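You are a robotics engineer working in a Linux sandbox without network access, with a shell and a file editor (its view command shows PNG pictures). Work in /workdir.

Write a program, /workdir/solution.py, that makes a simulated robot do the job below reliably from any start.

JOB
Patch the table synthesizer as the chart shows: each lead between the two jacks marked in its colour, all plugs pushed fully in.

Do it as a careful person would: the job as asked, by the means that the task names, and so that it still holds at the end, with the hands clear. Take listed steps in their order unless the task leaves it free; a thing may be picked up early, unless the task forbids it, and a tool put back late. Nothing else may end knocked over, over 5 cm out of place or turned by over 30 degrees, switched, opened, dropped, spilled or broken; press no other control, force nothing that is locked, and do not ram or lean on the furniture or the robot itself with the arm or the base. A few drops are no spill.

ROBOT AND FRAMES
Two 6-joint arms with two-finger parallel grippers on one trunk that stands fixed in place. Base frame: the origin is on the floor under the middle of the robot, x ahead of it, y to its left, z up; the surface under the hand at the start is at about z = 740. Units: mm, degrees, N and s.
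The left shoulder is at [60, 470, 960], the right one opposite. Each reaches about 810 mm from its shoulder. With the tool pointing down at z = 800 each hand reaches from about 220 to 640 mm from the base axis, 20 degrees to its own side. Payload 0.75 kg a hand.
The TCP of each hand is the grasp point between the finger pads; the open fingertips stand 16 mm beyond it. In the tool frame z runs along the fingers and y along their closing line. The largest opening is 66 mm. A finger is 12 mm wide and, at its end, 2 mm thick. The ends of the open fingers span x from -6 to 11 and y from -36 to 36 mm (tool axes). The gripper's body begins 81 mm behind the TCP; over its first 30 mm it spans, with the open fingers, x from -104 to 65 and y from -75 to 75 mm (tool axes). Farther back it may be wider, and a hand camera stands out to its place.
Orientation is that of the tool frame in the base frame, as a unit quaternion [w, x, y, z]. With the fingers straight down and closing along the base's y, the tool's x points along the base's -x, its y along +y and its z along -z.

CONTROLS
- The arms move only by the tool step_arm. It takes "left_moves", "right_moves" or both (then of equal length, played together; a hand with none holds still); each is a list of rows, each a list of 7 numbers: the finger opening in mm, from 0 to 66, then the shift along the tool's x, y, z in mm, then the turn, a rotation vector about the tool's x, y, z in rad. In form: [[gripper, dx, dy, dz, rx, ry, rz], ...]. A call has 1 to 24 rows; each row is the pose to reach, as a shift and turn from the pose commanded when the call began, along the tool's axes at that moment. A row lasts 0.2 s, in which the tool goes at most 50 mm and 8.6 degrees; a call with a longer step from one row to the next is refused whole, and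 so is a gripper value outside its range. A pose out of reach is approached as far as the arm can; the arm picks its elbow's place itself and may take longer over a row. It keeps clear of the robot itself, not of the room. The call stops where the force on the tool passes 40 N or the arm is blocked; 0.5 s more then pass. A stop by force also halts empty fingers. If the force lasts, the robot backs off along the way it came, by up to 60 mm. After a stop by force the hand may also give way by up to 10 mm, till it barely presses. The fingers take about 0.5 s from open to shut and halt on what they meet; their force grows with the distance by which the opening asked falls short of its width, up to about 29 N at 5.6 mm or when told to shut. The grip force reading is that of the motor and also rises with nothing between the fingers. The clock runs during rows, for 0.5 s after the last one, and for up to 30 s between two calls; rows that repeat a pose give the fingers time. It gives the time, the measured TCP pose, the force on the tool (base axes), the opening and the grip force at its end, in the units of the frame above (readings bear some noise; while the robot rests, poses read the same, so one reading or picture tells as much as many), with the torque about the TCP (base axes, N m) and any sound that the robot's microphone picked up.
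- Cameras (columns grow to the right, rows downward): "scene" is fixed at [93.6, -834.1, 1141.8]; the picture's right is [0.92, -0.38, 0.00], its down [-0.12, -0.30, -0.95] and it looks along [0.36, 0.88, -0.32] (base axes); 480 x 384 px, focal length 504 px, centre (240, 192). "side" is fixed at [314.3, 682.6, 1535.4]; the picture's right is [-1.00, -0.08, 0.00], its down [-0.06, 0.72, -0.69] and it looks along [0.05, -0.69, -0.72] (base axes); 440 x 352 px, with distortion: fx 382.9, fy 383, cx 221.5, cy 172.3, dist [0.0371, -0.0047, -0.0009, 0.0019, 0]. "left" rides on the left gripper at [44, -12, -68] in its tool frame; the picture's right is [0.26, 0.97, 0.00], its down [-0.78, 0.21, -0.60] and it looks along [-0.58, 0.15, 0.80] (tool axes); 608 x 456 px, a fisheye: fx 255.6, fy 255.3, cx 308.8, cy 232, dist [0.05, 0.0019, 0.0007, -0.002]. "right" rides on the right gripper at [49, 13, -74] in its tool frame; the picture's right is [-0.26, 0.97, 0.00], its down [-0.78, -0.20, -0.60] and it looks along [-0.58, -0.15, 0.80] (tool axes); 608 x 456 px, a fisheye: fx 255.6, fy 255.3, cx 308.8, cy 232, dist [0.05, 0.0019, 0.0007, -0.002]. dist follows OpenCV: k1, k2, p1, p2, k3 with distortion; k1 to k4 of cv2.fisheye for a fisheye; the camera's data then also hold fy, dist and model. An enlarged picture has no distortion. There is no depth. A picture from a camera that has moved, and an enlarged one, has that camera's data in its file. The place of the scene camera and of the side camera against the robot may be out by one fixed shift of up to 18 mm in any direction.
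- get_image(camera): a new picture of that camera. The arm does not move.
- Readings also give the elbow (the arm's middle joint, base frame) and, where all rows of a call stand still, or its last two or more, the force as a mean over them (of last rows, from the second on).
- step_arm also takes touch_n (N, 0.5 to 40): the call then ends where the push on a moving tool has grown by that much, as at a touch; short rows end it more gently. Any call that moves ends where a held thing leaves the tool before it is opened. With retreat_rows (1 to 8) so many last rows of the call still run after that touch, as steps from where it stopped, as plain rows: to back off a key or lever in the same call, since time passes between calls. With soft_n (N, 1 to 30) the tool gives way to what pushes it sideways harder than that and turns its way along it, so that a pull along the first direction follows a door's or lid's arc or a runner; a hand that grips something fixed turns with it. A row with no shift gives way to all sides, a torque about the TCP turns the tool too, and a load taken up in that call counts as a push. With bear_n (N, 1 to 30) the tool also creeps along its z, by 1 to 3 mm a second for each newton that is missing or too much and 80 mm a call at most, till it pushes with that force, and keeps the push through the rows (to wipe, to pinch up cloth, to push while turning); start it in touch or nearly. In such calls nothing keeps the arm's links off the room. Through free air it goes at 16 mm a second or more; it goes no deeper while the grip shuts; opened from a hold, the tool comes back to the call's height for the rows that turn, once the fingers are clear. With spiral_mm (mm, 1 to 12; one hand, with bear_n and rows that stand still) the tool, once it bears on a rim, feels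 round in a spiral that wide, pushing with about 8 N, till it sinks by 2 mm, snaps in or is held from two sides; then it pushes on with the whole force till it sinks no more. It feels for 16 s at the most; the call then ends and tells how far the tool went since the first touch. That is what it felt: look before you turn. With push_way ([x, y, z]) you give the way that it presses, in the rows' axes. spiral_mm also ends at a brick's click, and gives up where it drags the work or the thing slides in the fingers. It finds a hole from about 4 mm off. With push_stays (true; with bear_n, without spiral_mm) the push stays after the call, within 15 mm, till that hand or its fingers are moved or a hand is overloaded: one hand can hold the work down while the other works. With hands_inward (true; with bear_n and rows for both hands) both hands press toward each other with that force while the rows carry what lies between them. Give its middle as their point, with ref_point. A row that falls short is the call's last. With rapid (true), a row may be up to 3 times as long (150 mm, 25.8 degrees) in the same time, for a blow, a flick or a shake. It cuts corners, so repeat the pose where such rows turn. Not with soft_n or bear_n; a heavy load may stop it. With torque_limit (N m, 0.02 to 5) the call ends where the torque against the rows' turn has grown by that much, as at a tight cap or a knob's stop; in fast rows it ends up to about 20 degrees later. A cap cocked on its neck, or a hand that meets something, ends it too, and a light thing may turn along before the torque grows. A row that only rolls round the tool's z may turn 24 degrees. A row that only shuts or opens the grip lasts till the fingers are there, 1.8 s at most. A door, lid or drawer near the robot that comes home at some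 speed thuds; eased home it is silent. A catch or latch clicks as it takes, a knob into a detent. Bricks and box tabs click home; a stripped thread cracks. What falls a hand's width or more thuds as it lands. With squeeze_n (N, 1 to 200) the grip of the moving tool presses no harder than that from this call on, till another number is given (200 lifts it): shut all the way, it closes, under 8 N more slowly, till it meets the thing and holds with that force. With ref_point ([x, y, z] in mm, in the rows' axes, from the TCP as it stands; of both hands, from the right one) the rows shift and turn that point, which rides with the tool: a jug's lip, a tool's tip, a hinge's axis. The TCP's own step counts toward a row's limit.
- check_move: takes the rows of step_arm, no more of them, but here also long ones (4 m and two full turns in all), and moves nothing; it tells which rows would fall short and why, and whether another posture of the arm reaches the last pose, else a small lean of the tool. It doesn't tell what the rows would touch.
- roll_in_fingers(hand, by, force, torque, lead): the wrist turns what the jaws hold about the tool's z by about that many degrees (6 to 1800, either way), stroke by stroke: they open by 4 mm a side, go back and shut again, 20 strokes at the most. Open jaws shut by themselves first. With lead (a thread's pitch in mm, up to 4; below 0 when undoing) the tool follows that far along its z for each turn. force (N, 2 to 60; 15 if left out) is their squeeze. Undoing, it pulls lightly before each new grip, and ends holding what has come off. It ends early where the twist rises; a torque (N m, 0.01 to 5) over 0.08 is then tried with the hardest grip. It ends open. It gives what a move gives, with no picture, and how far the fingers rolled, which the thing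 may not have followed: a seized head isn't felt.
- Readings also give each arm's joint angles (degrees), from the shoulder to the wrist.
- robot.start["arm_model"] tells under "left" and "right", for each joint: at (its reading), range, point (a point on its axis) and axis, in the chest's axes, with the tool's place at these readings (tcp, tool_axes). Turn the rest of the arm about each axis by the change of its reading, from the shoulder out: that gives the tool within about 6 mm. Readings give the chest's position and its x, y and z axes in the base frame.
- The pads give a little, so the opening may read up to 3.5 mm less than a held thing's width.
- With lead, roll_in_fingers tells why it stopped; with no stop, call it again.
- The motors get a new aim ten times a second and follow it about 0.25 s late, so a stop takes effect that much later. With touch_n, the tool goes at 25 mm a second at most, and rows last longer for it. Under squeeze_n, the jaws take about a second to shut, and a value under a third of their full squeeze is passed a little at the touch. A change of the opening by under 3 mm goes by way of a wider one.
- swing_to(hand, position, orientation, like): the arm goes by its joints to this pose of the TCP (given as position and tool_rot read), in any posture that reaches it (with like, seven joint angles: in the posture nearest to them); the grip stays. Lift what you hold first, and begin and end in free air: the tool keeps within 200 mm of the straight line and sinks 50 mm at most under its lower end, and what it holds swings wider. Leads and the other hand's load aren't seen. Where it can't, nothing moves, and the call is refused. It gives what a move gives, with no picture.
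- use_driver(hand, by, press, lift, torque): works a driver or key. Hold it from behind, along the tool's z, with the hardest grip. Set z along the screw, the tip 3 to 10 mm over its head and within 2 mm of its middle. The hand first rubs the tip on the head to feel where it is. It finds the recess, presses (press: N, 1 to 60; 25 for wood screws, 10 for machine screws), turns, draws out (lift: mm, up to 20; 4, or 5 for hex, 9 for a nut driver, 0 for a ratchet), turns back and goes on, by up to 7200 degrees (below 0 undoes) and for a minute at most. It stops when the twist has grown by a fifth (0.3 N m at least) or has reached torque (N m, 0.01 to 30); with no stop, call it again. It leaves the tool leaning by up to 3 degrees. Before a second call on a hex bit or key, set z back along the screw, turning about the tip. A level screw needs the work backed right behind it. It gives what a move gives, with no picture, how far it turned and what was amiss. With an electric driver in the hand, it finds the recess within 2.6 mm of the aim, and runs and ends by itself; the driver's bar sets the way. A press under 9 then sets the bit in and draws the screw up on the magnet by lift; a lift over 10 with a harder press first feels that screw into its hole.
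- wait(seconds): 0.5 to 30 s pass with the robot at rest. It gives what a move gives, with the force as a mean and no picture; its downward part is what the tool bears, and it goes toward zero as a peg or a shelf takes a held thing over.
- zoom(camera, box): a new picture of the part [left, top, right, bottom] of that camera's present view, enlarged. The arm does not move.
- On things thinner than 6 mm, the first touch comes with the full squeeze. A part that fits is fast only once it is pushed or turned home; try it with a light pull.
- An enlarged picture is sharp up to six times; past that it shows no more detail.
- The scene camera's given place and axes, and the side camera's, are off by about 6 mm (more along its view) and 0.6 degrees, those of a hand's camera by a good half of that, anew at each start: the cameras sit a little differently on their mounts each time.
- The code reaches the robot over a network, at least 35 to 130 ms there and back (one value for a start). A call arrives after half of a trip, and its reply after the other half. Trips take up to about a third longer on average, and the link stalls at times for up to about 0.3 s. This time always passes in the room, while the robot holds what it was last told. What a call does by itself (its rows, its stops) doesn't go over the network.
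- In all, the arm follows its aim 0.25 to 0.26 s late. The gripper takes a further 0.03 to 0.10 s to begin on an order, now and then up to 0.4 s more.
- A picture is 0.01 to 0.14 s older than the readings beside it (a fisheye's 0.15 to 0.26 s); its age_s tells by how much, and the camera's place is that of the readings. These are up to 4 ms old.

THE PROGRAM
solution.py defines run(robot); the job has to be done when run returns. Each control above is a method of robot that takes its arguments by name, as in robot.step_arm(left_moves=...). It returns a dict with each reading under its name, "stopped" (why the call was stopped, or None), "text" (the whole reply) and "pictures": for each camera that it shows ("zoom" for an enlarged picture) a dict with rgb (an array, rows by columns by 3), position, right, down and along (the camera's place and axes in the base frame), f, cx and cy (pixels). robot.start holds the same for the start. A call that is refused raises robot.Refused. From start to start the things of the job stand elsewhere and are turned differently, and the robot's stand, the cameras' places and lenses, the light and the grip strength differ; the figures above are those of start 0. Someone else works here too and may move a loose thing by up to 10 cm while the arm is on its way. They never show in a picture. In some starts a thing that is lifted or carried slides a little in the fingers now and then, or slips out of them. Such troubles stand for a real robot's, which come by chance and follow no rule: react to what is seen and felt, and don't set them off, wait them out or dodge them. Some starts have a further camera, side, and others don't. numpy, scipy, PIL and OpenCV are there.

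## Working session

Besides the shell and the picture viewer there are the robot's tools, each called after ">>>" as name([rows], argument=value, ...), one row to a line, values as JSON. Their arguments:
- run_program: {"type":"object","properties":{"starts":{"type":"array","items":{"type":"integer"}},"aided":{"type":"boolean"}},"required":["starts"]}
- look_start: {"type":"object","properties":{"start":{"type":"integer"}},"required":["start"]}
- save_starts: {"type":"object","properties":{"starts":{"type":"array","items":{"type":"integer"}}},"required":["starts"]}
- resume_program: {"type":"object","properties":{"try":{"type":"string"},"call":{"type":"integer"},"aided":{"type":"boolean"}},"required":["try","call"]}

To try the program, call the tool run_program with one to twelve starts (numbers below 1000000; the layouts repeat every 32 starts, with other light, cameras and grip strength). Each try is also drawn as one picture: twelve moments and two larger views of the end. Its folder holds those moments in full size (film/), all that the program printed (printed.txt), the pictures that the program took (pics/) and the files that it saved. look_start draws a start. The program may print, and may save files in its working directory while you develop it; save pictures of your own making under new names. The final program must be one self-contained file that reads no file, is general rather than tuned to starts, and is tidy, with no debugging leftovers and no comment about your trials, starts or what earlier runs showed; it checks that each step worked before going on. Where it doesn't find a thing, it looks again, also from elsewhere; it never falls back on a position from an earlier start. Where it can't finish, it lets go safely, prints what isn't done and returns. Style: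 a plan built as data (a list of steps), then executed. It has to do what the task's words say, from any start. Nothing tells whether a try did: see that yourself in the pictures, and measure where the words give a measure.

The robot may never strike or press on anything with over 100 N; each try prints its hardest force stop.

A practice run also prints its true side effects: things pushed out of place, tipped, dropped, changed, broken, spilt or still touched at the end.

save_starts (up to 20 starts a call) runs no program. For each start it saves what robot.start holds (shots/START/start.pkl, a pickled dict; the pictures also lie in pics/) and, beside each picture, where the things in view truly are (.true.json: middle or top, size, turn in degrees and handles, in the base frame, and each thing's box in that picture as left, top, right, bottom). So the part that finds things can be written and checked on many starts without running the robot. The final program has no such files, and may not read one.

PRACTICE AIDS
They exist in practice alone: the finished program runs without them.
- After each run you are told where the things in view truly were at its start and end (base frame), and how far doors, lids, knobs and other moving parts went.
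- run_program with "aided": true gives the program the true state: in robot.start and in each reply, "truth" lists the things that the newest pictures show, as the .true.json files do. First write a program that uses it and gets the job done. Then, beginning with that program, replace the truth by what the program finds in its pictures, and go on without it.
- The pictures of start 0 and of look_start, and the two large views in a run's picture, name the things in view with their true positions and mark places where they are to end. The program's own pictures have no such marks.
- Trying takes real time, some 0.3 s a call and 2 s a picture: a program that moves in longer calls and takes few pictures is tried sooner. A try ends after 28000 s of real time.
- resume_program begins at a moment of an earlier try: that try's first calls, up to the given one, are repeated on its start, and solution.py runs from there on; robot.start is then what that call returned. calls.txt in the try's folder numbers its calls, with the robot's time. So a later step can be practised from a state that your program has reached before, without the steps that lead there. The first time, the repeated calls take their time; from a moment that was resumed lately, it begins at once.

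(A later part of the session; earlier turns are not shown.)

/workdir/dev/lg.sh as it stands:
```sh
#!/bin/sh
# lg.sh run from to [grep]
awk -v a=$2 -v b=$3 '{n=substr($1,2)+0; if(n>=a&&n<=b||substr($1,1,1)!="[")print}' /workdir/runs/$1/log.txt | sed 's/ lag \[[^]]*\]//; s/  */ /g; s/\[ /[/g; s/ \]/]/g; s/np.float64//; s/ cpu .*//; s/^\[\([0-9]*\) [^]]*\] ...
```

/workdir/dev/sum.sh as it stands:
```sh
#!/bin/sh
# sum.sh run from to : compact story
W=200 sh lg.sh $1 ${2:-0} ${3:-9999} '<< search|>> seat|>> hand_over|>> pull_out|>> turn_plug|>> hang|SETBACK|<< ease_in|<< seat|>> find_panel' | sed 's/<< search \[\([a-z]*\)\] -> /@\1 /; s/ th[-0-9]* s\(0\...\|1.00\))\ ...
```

>>> run_program(starts=[294,301,302,305,306,307,308,310,311,313,314,317])

```text
start 294: the program ran to its end; ended at 1507 s after 1148 calls; force stops 1, the hardest at 40 N; side effects: none; picture: runs/028_start294/film.png
truly, at the start (base frame, mm): red patch lead middle [513.0, -332.0, 743.0]; red plug middle [480.0, -240.0, 746.0], turned -176.0 degrees; red plug middle [513.0, -238.0, 746.0], turned 30.0 degrees; yellow patch lead middle [449.0, 344.0, 743.0]; yellow plug middle [471.0, 250.0, 746.0], turned 57.0 degrees; yellow plug middle [506.0, 266.0, 746.0], turned 157.0 degrees; pink patch lead middle [647.0, 379.0, 743.0]; pink plug middle [649.0, 282.0, 746.0], turned 28.0 degrees; pink plug middle [686.0, 290.0, 746.0], turned 174.0 degrees; green patch lead middle [382.0, -362.0, 743.0]; green plug middle [376.0, -265.0, 746.0], turned 13.0 degrees; green plug middle [414.0, -270.0, 746.0], turned 161.0 degrees; purple patch lead middle [690.0, -304.0, 743.0]; purple plug middle [697.0, -207.0, 746.0], turned 140.0 degrees; purple plug middle [733.0, -217.0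, 746.0], turned 5.0 degrees; blue patch lead middle [374.0, 348.0, 743.0]
truly, at the end (base frame, mm): red patch lead middle [590.0, 95.0, 852.0]; red plug middle [546.0, 147.0, 807.0], turned 17.0 degrees; red plug middle [552.0, 35.0, 807.0], turned 40.0 degrees; yellow patch lead middle [559.0, 64.0, 854.0]; yellow plug middle [514.0, 145.0, 807.0], turned 167.0 degrees; yellow plug middle [555.0, -21.0, 807.0], turned -74.0 degrees; pink patch lead middle [468.0, 88.0, 875.0]; pink plug middle [517.0, 89.0, 807.0], turned -178.0 degrees; pink plug middle [451.0, 141.0, 807.0], turned 0.0 degrees; green patch lead middle [541.0, 78.0, 874.0]; green plug middle [486.0, 87.0, 807.0], turned -1.0 degrees; green plug middle [520.0, 33.0, 807.0], turned 26.0 degrees; purple patch lead middle [691.0, -303.0, 743.0]; purple plug middle [709.0, -210.0, 746.0], turned 155.0 degrees; purple plug middle [733.0, -217.0, 746.0], turned 13.0 degrees; blue patch lead middle [500.0, -52.0, 845.0]
464 patch purple - the fingers stand 0.0 mm apart, which is not a plug
483 patch purple - the plug is out of reach
523 patch purple - the fingers stand 0.0 mm apart, which is not a plug
583 patch purple - the fingers stand 0.0 mm apart, which is not a plug
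632 patch purple - no loose plug was found within reach
677 patch purple - no loose plug was found within reach
900 patch purple - no loose plug was found within reach
946 patch purple - no loose plug was found within reach
993 patch purple - no loose plug was found within reach
1039 patch purple - no loose plug was found within reach
1085 patch purple - no loose plug was found within reach
1130 patch purple - no loose plug was found within reach
1148 Not patched: purple

start 301: the program ran to its end; ended at 960 s after 776 calls; force stops 0; side effects: none; picture: runs/028_start301/film.png
truly, at the start (base frame, mm): red patch lead middle [408.0, -265.0, 743.0]; red plug middle [387.0, -171.0, 746.0], turned 130.0 degrees; red plug middle [425.0, -170.0, 746.0], turned 21.0 degrees; yellow patch lead middle [373.0, 415.0, 743.0]; yellow plug middle [370.0, 319.0, 746.0], turned 46.0 degrees; yellow plug middle [407.0, 325.0, 746.0], turned 137.0 degrees; pink patch lead middle [548.0, 420.0, 746.0]; pink plug middle [578.0, 329.0, 746.0], turned 175.0 degrees; pink plug middle [593.0, 341.0, 747.0], turned -111.0 degrees; green patch lead middle [306.0, -168.0, 743.0]; green plug middle [282.0, -74.0, 746.0], turned 24.0 degrees; green plug middle [320.0, -72.0, 746.0], turned 172.0 degrees; purple patch lead middle [665.0, -211.0, 743.0]; purple plug middle [635.0, -118.0, 746.0], turned 162.0 degrees; purple plug middle [673.0, -114.0, 746.0], turned 27.0 degrees; blue patch lead middle [315.0, 442.0, 743.0]
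truly, at the end (base frame, mm): red patch lead middle [528.0, 141.0, 839.0]; red plug middle [496.0, 88.0, 807.0], turned 43.0 degrees; red plug middle [496.0, 200.0, 807.0], turned 89.0 degrees; yellow patch lead middle [506.0, 116.0, 855.0]; yellow plug middle [464.0, 199.0, 807.0], turned -172.0 degrees; yellow plug middle [497.0, 32.0, 807.0], turned -82.0 degrees; pink patch lead middle [474.0, 200.0, 853.0]; pink plug middle [464.0, 144.0, 807.0], turned 4.0 degrees; pink plug middle [400.0, 199.0, 807.0], turned 3.0 degrees; green patch lead middle [489.0, 132.0, 871.0]; green plug middle [433.0, 143.0, 807.0], turned 5.0 degrees; green plug middle [464.0, 88.0, 807.0], turned 30.0 degrees; purple patch lead middle [455.0, 70.0, 853.0]; purple plug middle [464.0, -24.0, 807.0], turned -13.0 degrees; purple plug middle [400.0, 143.0, 807.0], turned -125.0 degrees; blue patch lead middle [475.0, 52.0, 851.0]
521 patch black - the plug is not where it was seen
552 patch black - the plug is not where it was seen
776 All leads are patched.

start 302: the program ran to its end; ended at 809 s after 628 calls; force stops 0; side effects: none; picture: runs/028_start302/film.png
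truly, at the start (base frame, mm): red patch lead middle [432.0, -313.0, 744.0]; red plug middle [394.0, -225.0, 746.0], turned -165.0 degrees; red plug middle [429.0, -217.0, 746.0], turned -168.0 degrees; yellow patch lead middle [458.0, 392.0, 745.0]; yellow plug middle [409.0, 316.0, 746.0], turned -39.0 degrees; yellow plug middle [444.0, 298.0, 747.0], turned -28.0 degrees; pink patch lead middle [537.0, 297.0, 743.0]; pink plug middle [580.0, 210.0, 746.0], turned 142.0 degrees; pink plug middle [611.0, 233.0, 746.0], turned -155.0 degrees; green patch lead middle [338.0, -338.0, 743.0]; green plug middle [304.0, -247.0, 746.0], turned 29.0 degrees; green plug middle [342.0, -241.0, 746.0], turned 177.0 degrees; purple patch lead middle [558.0, -352.0, 743.0]; purple plug middle [583.0, -258.0, 746.0], turned 130.0 degrees; purple plug middle [617.0, -275.0, 746.0], turned -5.0 degrees; blue patch lead middle [342.0, 365.0, 743.0]
truly, at the end (base frame, mm): red patch lead middle [470.0, 98.0, 860.0]; red plug middle [433.0, 155.0, 807.0], turned 0.0 degrees; red plug middle [429.0, 44.0, 807.0], turned 6.0 degrees; yellow patch lead middle [450.0, 85.0, 864.0]; yellow plug middle [427.0, -12.0, 807.0], turned -68.0 degrees; yellow plug middle [401.0, 156.0, 807.0], turned -17.0 degrees; pink patch lead middle [357.0, 127.0, 893.0]; pink plug middle [399.0, 101.0, 807.0], turned 166.0 degrees; pink plug middle [337.0, 159.0, 807.0], turned -18.0 degrees; green patch lead middle [422.0, 84.0, 875.0]; green plug middle [367.0, 102.0, 807.0], turned -17.0 degrees; green plug middle [397.0, 45.0, 807.0], turned 4.0 degrees; purple patch lead middle [343.0, 38.0, 833.0]; purple plug middle [393.0, -67.0, 807.0], turned 1.0 degrees; purple plug middle [335.0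, 103.0, 807.0], turned -161.0 degrees; blue patch lead middle [379.0, -44.0, 837.0]
628 All leads are patched.

start 305: the program ran to its end; ended at 875 s after 707 calls; force stops 0; side effects: none; picture: runs/028_start305/film.png
truly, at the start (base frame, mm): red patch lead middle [392.0, -241.0, 743.0]; red plug middle [377.0, -145.0, 746.0], turned 126.0 degrees; red plug middle [415.0, -147.0, 746.0], turned 18.0 degrees; yellow patch lead middle [418.0, 447.0, 743.0]; yellow plug middle [394.0, 353.0, 746.0], turned 30.0 degrees; yellow plug middle [432.0, 351.0, 746.0], turned 130.0 degrees; pink patch lead middle [571.0, 472.0, 743.0]; pink plug middle [549.0, 378.0, 746.0], turned 16.0 degrees; pink plug middle [586.0, 376.0, 746.0], turned 156.0 degrees; green patch lead middle [293.0, -266.0, 743.0]; green plug middle [289.0, -168.0, 746.0], turned 12.0 degrees; green plug middle [327.0, -175.0, 746.0], turned 160.0 degrees; purple patch lead middle [555.0, -241.0, 744.0]; purple plug middle [571.0, -146.0, 746.0], turned -22.0 degrees; purple plug middle [606.0, -158.0, 746.0], turned -21.0 degrees; blue patch lead middle [316.0, 471.0, 743.0]
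truly, at the end (base frame, mm): red patch lead middle [509.0, 204.0, 846.0]; red plug middle [464.0, 257.0, 807.0], turned -118.0 degrees; red plug middle [477.0, 146.0, 807.0], turned -32.0 degrees; yellow patch lead middle [480.0, 178.0, 859.0]; yellow plug middle [483.0, 90.0, 807.0], turned 139.0 degrees; yellow plug middle [433.0, 253.0, 807.0], turned 167.0 degrees; pink patch lead middle [407.0, 204.0, 831.0]; pink plug middle [439.0, 198.0, 807.0], turned 173.0 degrees; pink plug middle [369.0, 246.0, 807.0], turned 20.0 degrees; green patch lead middle [471.0, 164.0, 859.0]; green plug middle [445.0, 143.0, 807.0], turned -178.0 degrees; green plug middle [407.0, 194.0, 807.0], turned 28.0 degrees; purple patch lead middle [436.0, 107.0, 852.0]; purple plug middle [458.0, 31.0, 807.0], turned 25.0 degrees; purple plug middle [375.0, 191.0, 807.0], turned 32.0 degrees; blue patch lead middle [461.0, 107.0, 856.0]
66 patch red - the fingers stand 0.0 mm apart, which is not a plug
707 All leads are patched.

start 306: the program ran to its end; ended at 856 s after 682 calls; force stops 0; side effects: none; picture: runs/028_start306/film.png
truly, at the start (base frame, mm): red patch lead middle [461.0, -333.0, 743.0]; red plug middle [451.0, -237.0, 746.0], turned 123.0 degrees; red plug middle [489.0, -240.0, 746.0], turned 15.0 degrees; yellow patch lead middle [461.0, 372.0, 743.0]; yellow plug middle [443.0, 277.0, 746.0], turned 50.0 degrees; yellow plug middle [481.0, 277.0, 746.0], turned 116.0 degrees; pink patch lead middle [674.0, 346.0, 743.0]; pink plug middle [642.0, 254.0, 746.0], turned 7.0 degrees; pink plug middle [680.0, 249.0, 746.0], turned 154.0 degrees; green patch lead middle [342.0, -367.0, 743.0]; green plug middle [359.0, -271.0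, 746.0], turned 0.0 degrees; green plug middle [394.0, -285.0, 746.0], turned 147.0 degrees; purple patch lead middle [643.0, -341.0, 743.0]; purple plug middle [616.0, -248.0, 746.0], turned 160.0 degrees; purple plug middle [654.0, -245.0, 746.0], turned 25.0 degrees; blue patch lead middle [332.0, 353.0, 743.0]
truly, at the end (base frame, mm): red patch lead middle [578.0, 104.0, 859.0]; red plug middle [529.0, 150.0, 807.0], turned 30.0 degrees; red plug middle [548.0, 40.0, 807.0], turned 21.0 degrees; yellow patch lead middle [552.0, 72.0, 857.0]; yellow plug middle [557.0, -15.0, 807.0], turned 125.0 degrees; yellow plug middle [497.0, 145.0, 807.0], turned 165.0 degrees; pink patch lead middle [508.0, 139.0, 868.0]; pink plug middle [506.0, 90.0, 807.0], turned -175.0 degrees; pink plug middle [434.0, 134.0, 807.0], turned 14.0 degrees; green patch lead middle [535.0, 78.0, 871.0]; green plug middle [475.0, 84.0, 807.0], turned 12.0 degrees; green plug middle [516.0, 35.0, 807.0], turned 16.0 degrees; purple patch lead middle [507.0, 11.0, 875.0]; purple plug middle [444.0, 79.0, 807.0], turned 28.0 degrees; purple plug middle [535.0, -75.0, 807.0], turned 2.0 degrees; blue patch lead middle [538.0, -11.0, 847.0]
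682 All leads are patched.

start 307: the program ran to its end; ended at 894 s after 723 calls; force stops 0; side effects: none; picture: runs/028_start307/film.png
truly, at the start (base frame, mm): red patch lead middle [401.0, -325.0, 743.0]; red plug middle [399.0, -229.0, 746.0], turned 118.0 degrees; red plug middle [436.0, -236.0, 746.0], turned 10.0 degrees; yellow patch lead middle [408.0, 357.0, 743.0]; yellow plug middle [386.0, 263.0, 746.0], turned 31.0 degrees; yellow plug middle [423.0, 261.0, 746.0], turned 131.0 degrees; pink patch lead middle [568.0, 362.0, 743.0]; pink plug middle [551.0, 266.0, 746.0], turned 16.0 degrees; pink plug middle [589.0, 267.0, 746.0], turned 163.0 degrees; green patch lead middle [302.0, -360.0, 743.0]; green plug middle [312.0, -263.0, 746.0], turned 4.0 degrees; green plug middle [348.0, -274.0, 746.0], turned 151.0 degrees; purple patch lead middle [559.0, -369.0, 743.0]; purple plug middle [549.0, -272.0, 746.0], turned 164.0 degrees; purple plug middle [587.0, -277.0, 746.0], turned 155.0 degrees; blue patch lead middle [300.0, 361.0, 743.0]
truly, at the end (base frame, mm): red patch lead middle [468.0, 109.0, 852.0]; red plug middle [445.0, 37.0, 807.0], turned 10.0 degrees; red plug middle [430.0, 148.0, 807.0], turned 81.0 degrees; yellow patch lead middle [445.0, 65.0, 853.0]; yellow plug middle [398.0, 144.0, 807.0], turned 160.0 degrees; yellow plug middle [452.0, -18.0, 807.0], turned -57.0 degrees; pink patch lead middle [375.0, 114.0, 896.0]; pink plug middle [406.0, 88.0, 807.0], turned 164.0 degrees; pink plug middle [335.0, 135.0, 807.0], turned -1.0 degrees; green patch lead middle [429.0, 73.0, 880.0]; green plug middle [374.0, 84.0, 807.0], turned -9.0 degrees; green plug middle [413.0, 33.0,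 807.0], turned 14.0 degrees; purple patch lead middle [402.0, 8.0, 873.0]; purple plug middle [343.0, 80.0, 807.0], turned 27.0 degrees; purple plug middle [428.0, -78.0, 807.0], turned 6.0 degrees; blue patch lead middle [430.0, -1.0, 857.0]
723 All leads are patched.

start 308: the program ran to its end; ended at 1218 s after 969 calls; force stops 0; side effects: none; picture: runs/028_start308/film.png
truly, at the start (base frame, mm): red patch lead middle [425.0, -459.0, 743.0]; red plug middle [413.0, -363.0, 746.0], turned 123.0 degrees; red plug middle [451.0, -366.0, 746.0], turned 15.0 degrees; yellow patch lead middle [420.0, 235.0, 744.0]; yellow plug middle [444.0, 144.0, 746.0], turned -156.0 degrees; yellow plug middle [471.0, 152.0, 746.0], turned -157.0 degrees; pink patch lead middle [684.0, 269.0, 743.0]; pink plug middle [655.0, 176.0, 746.0], turned 9.0 degrees; pink plug middle [693.0, 172.0, 746.0], turned 156.0 degrees; green patch lead middle [334.0, -448.0, 743.0]; green plug middle [334.0, -350.0, 746.0], turned 9.0 degrees; green plug middle [371.0, -358.0, 746.0], turned 157.0 degrees; purple patch lead middle [633.0, -431.0, 743.0]; purple plug middle [588.0, -345.0, 746.0], turned 172.0 degrees; purple plug middle [625.0, -335.0, 746.0], turned 37.0 degrees; blue patch lead middle [377.0, 242.0, 744.0]
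truly, at the end (base frame, mm): red patch lead middle [533.0, -2.0, 843.0]; red plug middle [502.0, -68.0, 807.0], turned 5.0 degrees; red plug middle [498.0, 44.0, 807.0], turned 62.0 degrees; yellow patch lead middle [512.0, -37.0, 858.0]; yellow plug middle [504.0, -124.0, 807.0], turned 117.0 degrees; yellow plug middle [466.0, 42.0, 807.0], turned 149.0 degrees; pink patch lead middle [462.0, 47.0, 873.0]; pink plug middle [468.0, -13.0, 807.0], turned -163.0 degrees; pink plug middle [403.0, 41.0, 807.0], turned -27.0 degrees; green patch lead middle [490.0, -29.0, 879.0]; green plug middle [436.0, -15.0, 808.0], turned -15.0 degrees; green plug middle [470.0, -69.0, 807.0], turned 10.0 degrees; purple patch lead middle [466.0, -86.0, 866.0]; purple plug middle [404.0, -16.0, 807.0], turned 3.0 degrees; purple plug middle [474.0, -181.0, 807.0], turned 13.0 degrees; blue patch lead middle [472.0, -157.0, 828.0]
410 patch blue - the plug lies askew in the fingers
552 patch blue - the plug would not snap home
748 patch black - the plug is not where it was seen
777 patch black - the plug is not where it was seen
969 All leads are patched.

start 310: the program ran to its end; ended at 854 s after 688 calls; force stops 0; side effects: none; picture: runs/028_start310/film.png
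truly, at the start (base frame, mm): red patch lead middle [417.0, -324.0, 743.0]; red plug middle [399.0, -229.0, 746.0], turned 122.0 degrees; red plug middle [437.0, -229.0, 746.0], turned 22.0 degrees; yellow patch lead middle [467.0, 444.0, 746.0]; yellow plug middle [417.0, 367.0, 746.0], turned 42.0 degrees; yellow plug middle [454.0, 353.0, 746.0], turned -79.0 degrees; pink patch lead middle [631.0, 406.0, 743.0]; pink plug middle [590.0, 318.0, 746.0], turned 1.0 degrees; pink plug middle [627.0, 309.0, 746.0], turned 147.0 degrees; green patch lead middle [308.0, -300.0, 743.0]; green plug middle [310.0, -203.0, 746.0], turned 8.0 degrees; green plug middle [347.0, -211.0, 746.0], turned 156.0 degrees; purple patch lead middle [605.0, -266.0, 743.0]; purple plug middle [584.0, -171.0, 746.0], turned 157.0 degrees; purple plug middle [622.0, -170.0, 746.0], turned 22.0 degrees; blue patch lead middle [352.0, 405.0, 743.0]
truly, at the end (base frame, mm): red patch lead middle [514.0, 147.0, 854.0]; red plug middle [478.0, 205.0, 807.0], turned 37.0 degrees; red plug middle [469.0, 93.0, 807.0], turned 38.0 degrees; yellow patch lead middle [473.0, 126.0, 866.0]; yellow plug middle [446.0, 207.0, 807.0], turned -10.0 degrees; yellow plug middle [464.0, 37.0, 807.0], turned -71.0 degrees; pink patch lead middle [452.0, 209.0, 861.0]; pink plug middle [441.0, 151.0, 807.0], turned -172.0 degrees; pink plug middle [382.0, 213.0, 807.0], turned -26.0 degrees; green patch lead middle [448.0, 134.0, 878.0]; green plug middle [437.0, 96.0, 807.0], turned 27.0 degrees; green plug middle [409.0, 154.0, 807.0], turned 85.0 degrees; purple patch lead middle [419.0, 78.0, 863.0]; purple plug middle [427.0, -16.0, 807.0], turned -2.0 degrees; purple plug middle [378.0, 157.0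, 807.0], turned -106.0 degrees; blue patch lead middle [443.0, 59.0, 861.0]
378 patch blue - the fingers stand 0.4 mm apart, which is not a plug
688 All leads are patched.

start 311: the program ran to its end; ended at 837 s after 690 calls; force stops 0; side effects: none; picture: runs/028_start311/film.png
truly, at the start (base frame, mm): red patch lead middle [479.0, -324.0, 743.0]; red plug middle [449.0, -232.0, 746.0], turned 134.0 degrees; red plug middle [487.0, -227.0, 746.0], turned 26.0 degrees; yellow patch lead middle [449.0, 377.0, 743.0]; yellow plug middle [424.0, 284.0, 746.0], turned 46.0 degrees; yellow plug middle [462.0, 281.0, 746.0], turned 112.0 degrees; pink patch lead middle [698.0, 360.0, 743.0]; pink plug middle [641.0, 281.0, 746.0], turned -10.0 degrees; pink plug middle [675.0, 265.0, 746.0], turned 137.0 degrees; green patch lead middle [391.0, -332.0, 743.0]; green plug middle [368.0, -238.0, 746.0], turned 23.0 degrees; green plug middle [407.0, -236.0, 746.0], turned 171.0 degrees; purple patch lead middle [687.0, -299.0, 743.0]; purple plug middle [645.0, -212.0, 746.0], turned 170.0 degrees; purple plug middle [681.0, -202.0, 746.0], turned 35.0 degrees; blue patch lead middle [331.0, 239.0, 743.0]
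truly, at the end (base frame, mm): red patch lead middle [574.0, 110.0, 861.0]; red plug middle [532.0, 159.0, 807.0], turned 31.0 degrees; red plug middle [540.0, 48.0, 807.0], turned 40.0 degrees; yellow patch lead middle [510.0, 43.0, 825.0]; yellow plug middle [500.0, 157.0, 807.0], turned -170.0 degrees; yellow plug middle [544.0, -8.0, 807.0], turned -74.0 degrees; pink patch lead middle [493.0, 143.0, 890.0]; pink plug middle [503.0, 101.0, 807.0], turned -174.0 degrees; pink plug middle [436.0, 152.0, 807.0], turned 21.0 degrees; green patch lead middle [516.0, 80.0, 872.0]; green plug middle [508.0, 45.0, 807.0], turned 5.0 degrees; green plug middle [472.0, 99.0, 807.0], turned 61.0 degrees; purple patch lead middle [498.0, 28.0, 858.0]; purple plug middle [516.0, -66.0, 807.0], turned 8.0 degrees; purple plug middle [440.0, 96.0, 807.0], turned -152.0 degrees; blue patch lead middle [490.0, -47.0, 839.0]
690 All leads are patched.

start 313: the program ran to its end; ended at 808 s after 644 calls; force stops 0; side effects: none; picture: runs/028_start313/film.png
truly, at the start (base frame, mm): red patch lead middle [425.0, -257.0, 743.0]; red plug middle [395.0, -165.0, 746.0], turned 135.0 degrees; red plug middle [433.0, -161.0, 746.0], turned 27.0 degrees; yellow patch lead middle [390.0, 408.0, 743.0]; yellow plug middle [396.0, 314.0, 746.0], turned 55.0 degrees; yellow plug middle [427.0, 318.0, 746.0], turned 128.0 degrees; pink patch lead middle [541.0, 445.0, 743.0]; pink plug middle [541.0, 347.0, 746.0], turned 30.0 degrees; pink plug middle [578.0, 355.0, 746.0], turned 167.0 degrees; green patch lead middle [343.0, -327.0, 743.0]; green plug middle [309.0, -236.0, 746.0], turned 31.0 degrees; green plug middle [346.0, -230.0, 746.0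], turned 178.0 degrees; purple patch lead middle [614.0, -319.0, 744.0]; purple plug middle [608.0, -226.0, 746.0], turned -173.0 degrees; purple plug middle [630.0, -227.0, 748.0], turned -155.0 degrees; blue patch lead middle [282.0, 454.0, 744.0]
truly, at the end (base frame, mm): red patch lead middle [494.0, 161.0, 850.0]; red plug middle [466.0, 102.0, 807.0], turned 36.0 degrees; red plug middle [459.0, 214.0, 807.0], turned 99.0 degrees; yellow patch lead middle [472.0, 132.0, 856.0]; yellow plug middle [427.0, 211.0, 807.0], turned 175.0 degrees; yellow plug middle [470.0, 46.0, 807.0], turned -80.0 degrees; pink patch lead middle [400.0, 185.0, 897.0]; pink plug middle [431.0, 156.0, 807.0], turned 166.0 degrees; pink plug middle [364.0, 208.0, 807.0], turned 8.0 degrees; green patch lead middle [457.0, 145.0, 869.0]; green plug middle [399.0, 154.0, 807.0], turned 11.0 degrees; green plug middle [434.0, 100.0, 807.0], turned 34.0 degrees; purple patch lead middle [424.0, 80.0, 871.0]; purple plug middle [441.0, -12.0, 807.0], turned -172.0 degrees; purple plug middle [367.0, 152.0, 807.0], turned -170.0 degrees; blue patch lead middle [432.0, 34.0, 843.0]
644 All leads are patched.

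start 314: the program ran to its end; ended at 802 s after 663 calls; force stops 0; side effects: none; picture: runs/028_start314/film.png
truly, at the start (base frame, mm): red patch lead middle [417.0, -302.0, 743.0]; red plug middle [402.0, -206.0, 746.0], turned 126.0 degrees; red plug middle [439.0, -208.0, 746.0], turned 18.0 degrees; yellow patch lead middle [378.0, 436.0, 743.0]; yellow plug middle [372.0, 339.0, 746.0], turned 76.0 degrees; yellow plug middle [409.0, 344.0, 746.0], turned 106.0 degrees; pink patch lead middle [535.0, 380.0, 743.0]; pink plug middle [558.0, 284.0, 746.0], turned 35.0 degrees; pink plug middle [592.0, 304.0, 746.0], turned 136.0 degrees; green patch lead middle [299.0, -326.0, 743.0]; green plug middle [305.0, -229.0, 746.0], turned 6.0 degrees; green plug middle [342.0, -239.0, 746.0], turned 154.0 degrees; purple patch lead middle [633.0, -255.0, 743.0]; purple plug middle [571.0, -180.0, 746.0], turned -176.0 degrees; purple plug middle [605.0, -162.0, 746.0], turned 49.0 degrees; blue patch lead middle [311.0, 358.0, 743.0]
truly, at the end (base frame, mm): red patch lead middle [517.0, 131.0, 847.0]; red plug middle [485.0, 70.0, 807.0], turned 0.0 degrees; red plug middle [485.0, 182.0, 807.0], turned 87.0 degrees; yellow patch lead middle [493.0, 100.0, 859.0]; yellow plug middle [453.0, 182.0, 807.0], turned -177.0 degrees; yellow plug middle [485.0, 14.0, 807.0], turned -82.0 degrees; pink patch lead middle [467.0, 178.0, 859.0]; pink plug middle [389.0, 182.0, 807.0], turned -177.0 degrees; pink plug middle [453.0, 126.0, 807.0], turned 161.0 degrees; green patch lead middle [459.0, 107.0, 881.0]; green plug middle [453.0, 70.0, 807.0], turned 0.0 degrees; green plug middle [421.0, 126.0, 807.0], turned 67.0 degrees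; purple patch lead middle [440.0, 48.0, 873.0]; purple plug middle [389.0, 126.0, 807.0], turned 26.0 degrees; purple plug middle [452.0, -42.0, 807.0], turned -14.0 degrees; blue patch lead middle [448.0, -7.0, 835.0]
663 All leads are patched.

start 317: the program ran to its end; ended at 884 s after 706 calls; force stops 0; side effects: none; picture: runs/028_start317/film.png
truly, at the start (base frame, mm): red patch lead middle [427.0, -453.0, 743.0]; red plug middle [422.0, -357.0, 746.0], turned 33.0 degrees; red plug middle [460.0, -362.0, 746.0], turned 12.0 degrees; yellow patch lead middle [457.0, 298.0, 743.0]; yellow plug middle [440.0, 203.0, 746.0], turned 34.0 degrees; yellow plug middle [478.0, 203.0, 746.0], turned 134.0 degrees; pink patch lead middle [691.0, 259.0, 743.0]; pink plug middle [657.0, 168.0, 746.0], turned 6.0 degrees; pink plug middle [695.0, 162.0, 746.0], turned 152.0 degrees; green patch lead middle [307.0, -395.0, 742.0]; green plug middle [337.0, -302.0, 746.0], turned -29.0 degrees; green plug middle [370.0, -321.0, 746.0], turned -29.0 degrees; purple patch lead middle [658.0, -430.0, 743.0]; purple plug middle [611.0, -345.0, 746.0], turned 174.0 degrees; purple plug middle [647.0, -334.0, 746.0], turned 39.0 degrees; blue patch lead middle [352.0, 298.0, 743.0]
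truly, at the end (base frame, mm): red patch lead middle [537.0, 22.0, 843.0]; red plug middle [514.0, -50.0, 807.0], turned 10.0 degrees; red plug middle [504.0, 61.0, 807.0], turned 64.0 degrees; yellow patch lead middle [520.0, -19.0, 855.0]; yellow plug middle [472.0, 58.0, 807.0], turned 175.0 degrees; yellow plug middle [519.0, -106.0, 807.0], turned -69.0 degrees; pink patch lead middle [442.0, 27.0, 898.0]; pink plug middle [477.0, 3.0, 807.0], turned -164.0 degrees; pink plug middle [408.0, 53.0, 807.0], turned -9.0 degrees; green patch lead middle [502.0, -12.0, 876.0]; green plug middle [445.0, 0.0, 807.0], turned -17.0 degrees; green plug middle [482.0, -53.0, 807.0], turned 30.0 degrees; purple patch lead middle [469.0, -77.0, 873.0]; purple plug middle [413.0, -3.0, 807.0], turned 25.0 degrees; purple plug middle [492.0, -164.0, 807.0], turned -3.0 degrees; blue patch lead middle [481.0, -111.0, 829.0]
552 patch black - the fingers stand 0.0 mm apart, which is not a plug
706 All leads are patched.
```

```bash
cd /workdir/dev; sh sum.sh 028_start294 440 690 | cut -c1-200; for r in $(cd ../runs; ls -d 0*start38 0*start70); do echo $r; sh sum.sh $r | grep -m2 purple | cut -c1-160; done; W=190 sh lg.sh 028_start294 440 466 "move|SETB|TEXT|sight|grasp" | cut -c1-190 | tail -32; cat ../src/40_arm.py | sed -n 1,60p
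```

```text
455 @purple [r, [177 -223 -48] [0.25 0.97 0.05] 0.78 464 SETBACK patch purple - the fingers stand 0.0 mm apart, which is not a plug
480 @purple [r, [178 -221 -48] [0.37 0.92 -0.1] 0.85 483 SETBACK patch purple - the plug is out of reach
513 @purple [r, [178 -223 -48] [0.25 0.97 0.05] 0.77 523 SETBACK patch purple - the fingers stand 0.0 mm apart, which is not a plug
573 @purple [r, [176 -219 -48] [0.2 0.98 0.08] 0.58 583 SETBACK patch purple - the fingers stand 0.0 mm apart, which is not a plug
632 @purple None 632 SETBACK patch purple - no loose plug was found within reach
677 @purple None 677 SETBACK patch purple - no loose plug was found within reach
683 @black [l, [105 266 -47] [0.46 -0.88 -0.12] 0.88 turn 
018_start38
655 @purple [r, [210 -236 -48] [0.38 0.92 -0.08] 0.90 turn 666 FINDPANEL hang 679 seat17r th22 T OK
696 @purple [r, [14 -211 -37] [-0.55 -0.52 -0.66] 0.95 705 seat7r th40 F 720 SETBACK patch purple - the fingers stand 7.6 mm apart, which is not a plug
020_start70
437 @purple [r, [178 -222 -48] [0.36 0.93 -0.1] 0.88 turn 453 SETBACK patch purple - the plug lies askew in the fingers
472 @purple [r, [8.9 -228 -48] [-0.99 0.06 -0.1] 0.90 turn hang 491 seat17r th40 T OK
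440 r move [32.5 -234.1 144.1] err [0.6 -0.8 0.1] [0.2 -0.2 -0.1] F [1.7, 0.9, 2.4] gap 65.8 0.0 strain 0.0 {'rest': 1, 'opening': 66}
442 << grasp [l, Plug([178.3 -222.7 -49.4] [0.33 0.94 -0.01] th92 s0.86)] -> [inf, None]
442 << grasp [r, Plug([178.3 -222.7 -49.4] [0.33 0.94 -0.01] th92 s0.86)] -> [92.4, Pose([172. -228. -37.] z[0.53 0. -0.85])]
442 << grasp [l, Plug([214.1 -234.9 -49.4] [0.33 0.94 -0.01] th92 s0.83)] -> [inf, None]
442 << grasp [r, Plug([214.1 -234.9 -49.4] [0.33 0.94 -0.01] th92 s0.83)] -> [inf, None]
443 r move [19.9 -120.2 178.7] err [1.1 0. -0.5] [0.1 -0.3 0.2] F [0.4, -0.6, 0.1] gap 65.8 0.0 strain 0.0 {'rest': 1, 'opening': 66}
448 r move [36.3 -429. 177.2] err [-1.7 0.2 -1.1] [0.5 0.6 0.1] F [-8.4, -0.6, -2.2] gap 65.8 0.0 strain 0.0 {'rest': 1, 'opening': 66}
450 r move [-92.5 -208.1 148.9] err [-0.4 0.9 -0.1] [-0. -0.3 0.1] F [2.6, 1.6, -0.8] gap 65.8 0.1 strain 0.0 {'rest': 1, 'opening': 66}
452 r move [-123.4 -101.8 144.] err [-0.1 0.1 -0.1] [-0.2 -0.2 0.2] F [0.3, -0.8, 1.9] gap 65.8 0.0 strain 0.0 {'rest': 1, 'opening': 66}
455 << grasp [l, Plug([177.2 -223.2 -48.9] [0.25 0.97 0.05] th80 s0.78)] -> [inf, None]
455 << grasp [r, Plug([177.2 -223.2 -48.9] [0.25 0.97 0.05] th80 s0.78)] -> [19.2, Pose([169. -227. -37.] z[0.53 0. -0.85])]
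455 << grasp [l, Plug([213.3 -235.4 -49.] [0.26 0.97 0.04] th81 s0.76)] -> [inf, None]
455 << grasp [r, Plug([213.3 -235.4 -49.] [0.26 0.97 0.04] th81 s0.76)] -> [inf, None]
455 << grasp [r, Plug([177.2 -223.2 -48.9] [0.25 0.97 0.05] th80 s0.78)] -> [19.2, Pose([169. -227. -37.] z[0.53 0. -0.85])]
456 r move [159.4 -224.2 -17.] err [0.9 0.3 2.2] [0.1 0.1 -0.1] F [1.4, 1.4, 0.3] gap 31.7 0.0 strain 0.0 {'rest': 1, 'opening': 32}
457 << sight [r, Plug([177.2 -223.2 -48.9] [0.25 0.97 0.05] th80 s0.78), purple] -> Plug([179.1 -222.1 -49.2] [0.36 0.93 -0.08] th102 s0.87)
457 << grasp [r, Plug([179.1 -222.1 -49.2] [0.36 0.93 -0.08] th102 s0.87)] -> [787.0, Pose([172. -224. -38.] z[0.61 -0.19 -0.77])]
458 r move [162.3 -218.5 -9.9] err [2.6 -0.9 11.5] [-0.2 -0.7 0.] F [-12.4, -8.3, 11.3] gap 31.3 0.1 strain 0.0 {'rest': 1, 'opening': 32}
459 << sight [r, Plug([179.1 -222.1 -49.2] [0.36 0.93 -0.08] th102 s0.87), purple] -> Plug([179.5 -222.4 -49.6] [0.32 0.95 0.] th89 s0.85)
460 r move [172.7 -213.7 -11.3] err [3.9 6.5 21.1] [0.5 -1.3 0.5] F [-16.4, -8.6, 20.4] gap 21.2 0.1 strain 0.0 {'opening': 21, 'pace': 12}
461 TEXT stops so far: 1, the hardest at 40 N | stopped in row 5 (right hand): the force on the tool passed its limit at 40 N (the readings are from after the stop); the commanded pose is no
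461 r move [185.8 -211.6 -9.4] err [5.9 11.9 36.6] [1.2 -2.5 1.1] F [7.2, 3.7, 4.9] gap 21.4 0.1 strain 0.3 {'pace': 8, 'push': array([0., 0., 0.])}
462 r move [185.5 -213.8 -10.3] err [5.4 9.7 35.7] [1.7 -2.5 -0.] F [-12.8, -2.7, 22.3] gap 21.4 0.0 strain 0.3 {'pace': 8, 'push': array([-2., -2., -2.])}
463 r move [184.6 -213.8 -10.] err [-0.9 0. 0.3] [0.2 -0.1 -0.1] F [10.2, 4.9, 2.3] gap 21.4 0.1 strain 0.1 {'push': array([-0., -0., -2.])}
464 r move [184.2 -214.4 -10.2] err [0. 0. 0.] [0. 0. 0.] F [1.6, 0.7, -0.6] gap 0.0 24.1 strain 0.1 {'opening': 0, 'squeeze_n': 200}
464 SETBACK patch purple - the fingers stand 0.0 mm apart, which is not a plug
466 r move [183.8 -215. -10.1] err [-0.4 -0.6 0.] [0. -0.1 -0.2] F [8.1, 5.1, 0.7] gap 0.0 23.9 strain 0.1 {'push': array([0., 0., 0.])}
# ---------------------------------------------------------------- the arms

JOINTS = [0, 1, 3, 4, 5, 6]
SOFTNESS = np.radians([0.22, 0.22, 0.25, 0.4, 0.4, 0.4]) / 1000  # per N mm


class Linkage:
    """One arm's kinematics in the base frame."""

    def __init__(self, model, chest):
        points = np.array(model["point"])
        upper = points[3] - points[1]
        self.shoulder = np.round(chest) + points[1]
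        self.lengths = norm(np.array([upper, points[5] - points[3], model["tcp"] - points[5]]))
        ahead = np.cross(model["axis"][1], UP)
        self.crook = np.arctan2(upper @ ahead, upper[2]) - np.radians(model["at"][1])
        self.limits = np.radians(model["range"])[JOINTS]

    def tool(self, q):
        waist = about_z(-q[0])
        forearm = waist @ about_y(q[1] + q[2])
        axes = forearm @ about_z(-q[3]) @ about_y(q[4]) @ about_z(-q[5])
        links = [waist @ about_y(q[1] + self.crook)[:, 2], forearm[:, 2], axes[:, 2]]
        return Pose(axes, self.shoulder + self.lengths @ links)

    def joints(self, tool):
        upper, fore, hand = self.lengths
        wrist = tool.p - hand * tool.R[:, 2] - self.shoulder
        bend = np.arccos(np.clip((wrist @ wrist - upper ** 2 - fore ** 2) / (2 * upper * fore), -1, 0.985))
        lean = np.arctan2(np.hypot(*wrist[:2]), wrist[2]) - np.arctan2(fore * np.sin(bend), upper + fore * np.cos(bend))
        waist = np.arctan2(wrist[1], wrist[0])
        m = (about_z(waist) @ about_y(lean + bend)).T @ tool.R
        return np.array([-waist, lean - self.crook, bend + self.crook, -np.arctan2(m[1, 2], m[0, 2]),
                         np.arccos(np.clip(m[2, 2], -1, 1)), -np.arctan2(m[2, 1], -m[2, 0])])

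    def lags(self, q):
        """The angles by which the joints rest behind their aims after turning backward, and forward."""
        tool = self.tool(q)
        outreach = norm((tool([0, 0, -0.6 * self.lengths[2]]) - self.shoulder)[:2]) - 330
        return np.radians([[-0.14, -0.93 - 0.0047 * outreach, -0.38, -0.13, -0.2, -0.1],
                           [0.14, 0.81 - 0.0013 * outreach, 0.38, 0.13, 0.2, 0.1]])

    def give(self, q, force):
        """The angles by which the joints give when the fingers push with this force."""
        return SOFTNESS * (force @ slopes_of(lambda angles: self.tool(angles)(HINGE), q, np.full(6, 1e-4)))


class Calibration:
    """A Kalman filter over the panel's pose and each arm's joint offsets and camera mount."""

    ARM_SPREAD = np.repeat([0.04, 6, 0.008], [6, 3, 3])

    def __init__(self):
        self.state = np.zeros(28)
        self.spread = np.r_[60, 60, 2, 0.2, self.ARM_SPREAD, self.ARM_SPREAD]
        self.covariance = np.diag(self.spread ** 2)

    @staticmethod
    def panel(state):
        return Pose(about_z(state[3]), state[:3])
```

```bash
cd /workdir/dev; cat ../src/25_gripper.py; sed -n 1,22p ../src/20_panel.py; grep bearings ../runs/028_start294/log.txt | tail -1; grep -i -E "state|offsets" ../runs/028_start294/log.txt | head -3 | cut -c1-300; sed -n 1,27p dbg.py | cut -c1-200; python3 show.py 028_start294 439 457 459 482
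```

```text
# ---------------------------------------------------------------- the gripper's shape (tool axes)

GRIP = np.array([3.0, 0.0, 11.0])  # where the axis of a held plug passes between the pads
HINGE = np.array([8.3, 0.0, 11.0])  # the point about which a lightly held plug turns when its tail is pushed up
# The edges of a fingertip that the hand's camera sees; y counts from the pad outward.
FINGER_EDGES = np.array([[[12.8, 14.6, -9], [8.3, 2, 16]], [[8, 0, 16], [-1.55, 0, 16]],
                         [[-1.55, 0, 16], [-10.8, 2.5, -9]]])
# A finger as tapered blocks, each given by its two end faces: z, the range of x, the range of y.
FINGER = [[(16, -1.55, 8.2, 0, 2), (-35, -20.5, 18, 5.1, 27.5)],
          [(-35, -21, 24, 5.1, 30), (-72, -31, 30, 6, 34)]]
# The rest of the hand as balls (x, y, z, radius): its rail, its bracket and its wrist.
HOUSING = np.array([(x, y, -91, 10) for x in (-22, 0, 22) for y in range(-68, 69, 17)]
                   + [(x, y, -100, 14) for x in (-50, -75, -98) for y in (-18, 18)] + [(0, 0, -150, 50), (0, 0, -220, 55)])


def corners(block):
    return np.array([(x, y, face[0]) for face in block for x in face[1:3] for y in face[3:]], float)


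def finger_mask(view, tool, gap, sides=(1, -1)):
    """The pixels that the fingers cover."""
    mask = np.zeros(view.rgb.shape[:2], np.uint8)
    for side in sides:
        for block in FINGER:
            points = tool((corners(block) + [0, gap / 2, 0]) * [1, side, 1])
            pixels = view.project(np.linspace(points[:, None], points[None], 5).reshape(-1, 3))
            cv2.fillConvexPoly(mask, cv2.convexHull(np.int32(pixels)), 1)
    return cv2.dilate(mask, np.ones((3, 3)), iterations=int(view.focal[0] / 120)) > 0


def hand_balls(gap, mount):
    """The whole hand as balls (x, y, z, radius); those of the fingers are mere points."""
    faces = np.r_[np.linspace(*FINGER[0], 8), np.linspace(*FINGER[1], 4)[1:]]
    fingers = [(x, side * (y + gap / 2), face[0], 0) for face in faces for x in np.linspace(*face[1:3], 3)
               for y in face[3:] for side in (1, -1)]
    return np.r_[fingers, HOUSING, [(*mount([0, 0, -7]), 16)]]


# ---------------------------------------------------------------- the synthesizer
# All work is done in the panel's frame: the origin is the middle of the jack field on the
# panel's face, x points to the knobs, y to the left and z up.

COLUMNS, ROWS = 6, 4
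JACKS = np.array([[(1.5 - row) * 32, (2.5 - column) * 56, 0.0]
                  for column in range(COLUMNS) for row in range(ROWS)])
KNOBS = JACKS[::ROWS] + [39, 0, 0]
LABELS = 117.0  # the x of the dark labels behind the knobs
TABLE, FRONT, BACK, FLANK = -55.5, -71.0, 124.0, 180.0
# The case and its two cheeks, each by two opposite corners.
CASE = np.array([[[FRONT, -FLANK, -999], [BACK, FLANK, 0]]]
                + [[[FRONT - 3.5, y, -999], [BACK + 3.5, y + 12, 3]] for y in (-FLANK, FLANK - 12)])


def ground_under(points):
    x, y = points[..., 0], points[..., 1]
    return np.where((x > FRONT) & (x < BACK) & (np.abs(y) < FLANK), 0, TABLE)


def outside(points, box):
    """How far each point lies outside a box given by two opposite corners."""
[1146 1503.4 2781] r bearings True [ 0.  -0.1 -0.8] [-0.04  0.07 -0.03] (0.5, 1.5) panel [502.6   7.4 795.1] 3.65

# ---------------- development helpers
import pickle, time, sys, traceback
np.set_printoptions(precision=2,suppress=True,linewidth=200)
SNAPS=[];LOG=open('log.txt','w');T0=time.time();STATE={'clock':0,'n':0}
def log(*a): print('[%d %.1f %d]'%(STATE['n'],STATE['clock'],time.time()-T0),*a,file=LOG,flush=True)
class Spy:
    def __init__(s,r): s._r=r;s.start=r.start;s.Refused=r.Refused;STATE['robot']=s
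    def __getattr__(s,k):
        def f(**kw):
            r=getattr(s._r,k)(**kw);STATE['n']+=1;STATE['clock']=r.get('clock',STATE['clock'])
            if 'truth' in r: STATE['truth']=r['truth']
            ex=[l for l in r['text'].split('\n') if not l.startswith(('clock','left_','right_','chest','left joints','right joints'))]
            if ex and k not in('zoom','get_image'): log('   TEXT',' | '.join(ex))
            return r
        return f
_move=Hand.move
def move(s,*g,**kw):
    ok=_move(s,*g,**kw);e=g[-1].twist_to(s.pose) if g else np.zeros(6)
    log(s.name[0],'move',s.pose(GRIP).round(1),'err',e[:3].round(1),np.degrees(e[3:]).round(1),'F',s.reply[s.name+'_wrist_force'],'gap',s.gap,s.reply[s.name+'_finger_force'],'strain %.1f'%s.strain(s.p
    return ok
Hand.move=move
_pic=Hand.picture
def picture(s,*a,**kw):
    v=_pic(s,*a,**kw);v.n=STATE['n'];v.hand=s.name;v.gap=s.gap;v.tool=s.pose;v.mount=s.mount;v.tag=STATE.get('tag');v.by=sys._getframe(1).f_code.co_name;SNAPS.append(v);return v
Hand.picture=picture
_tb=Hand.take_bearings
```

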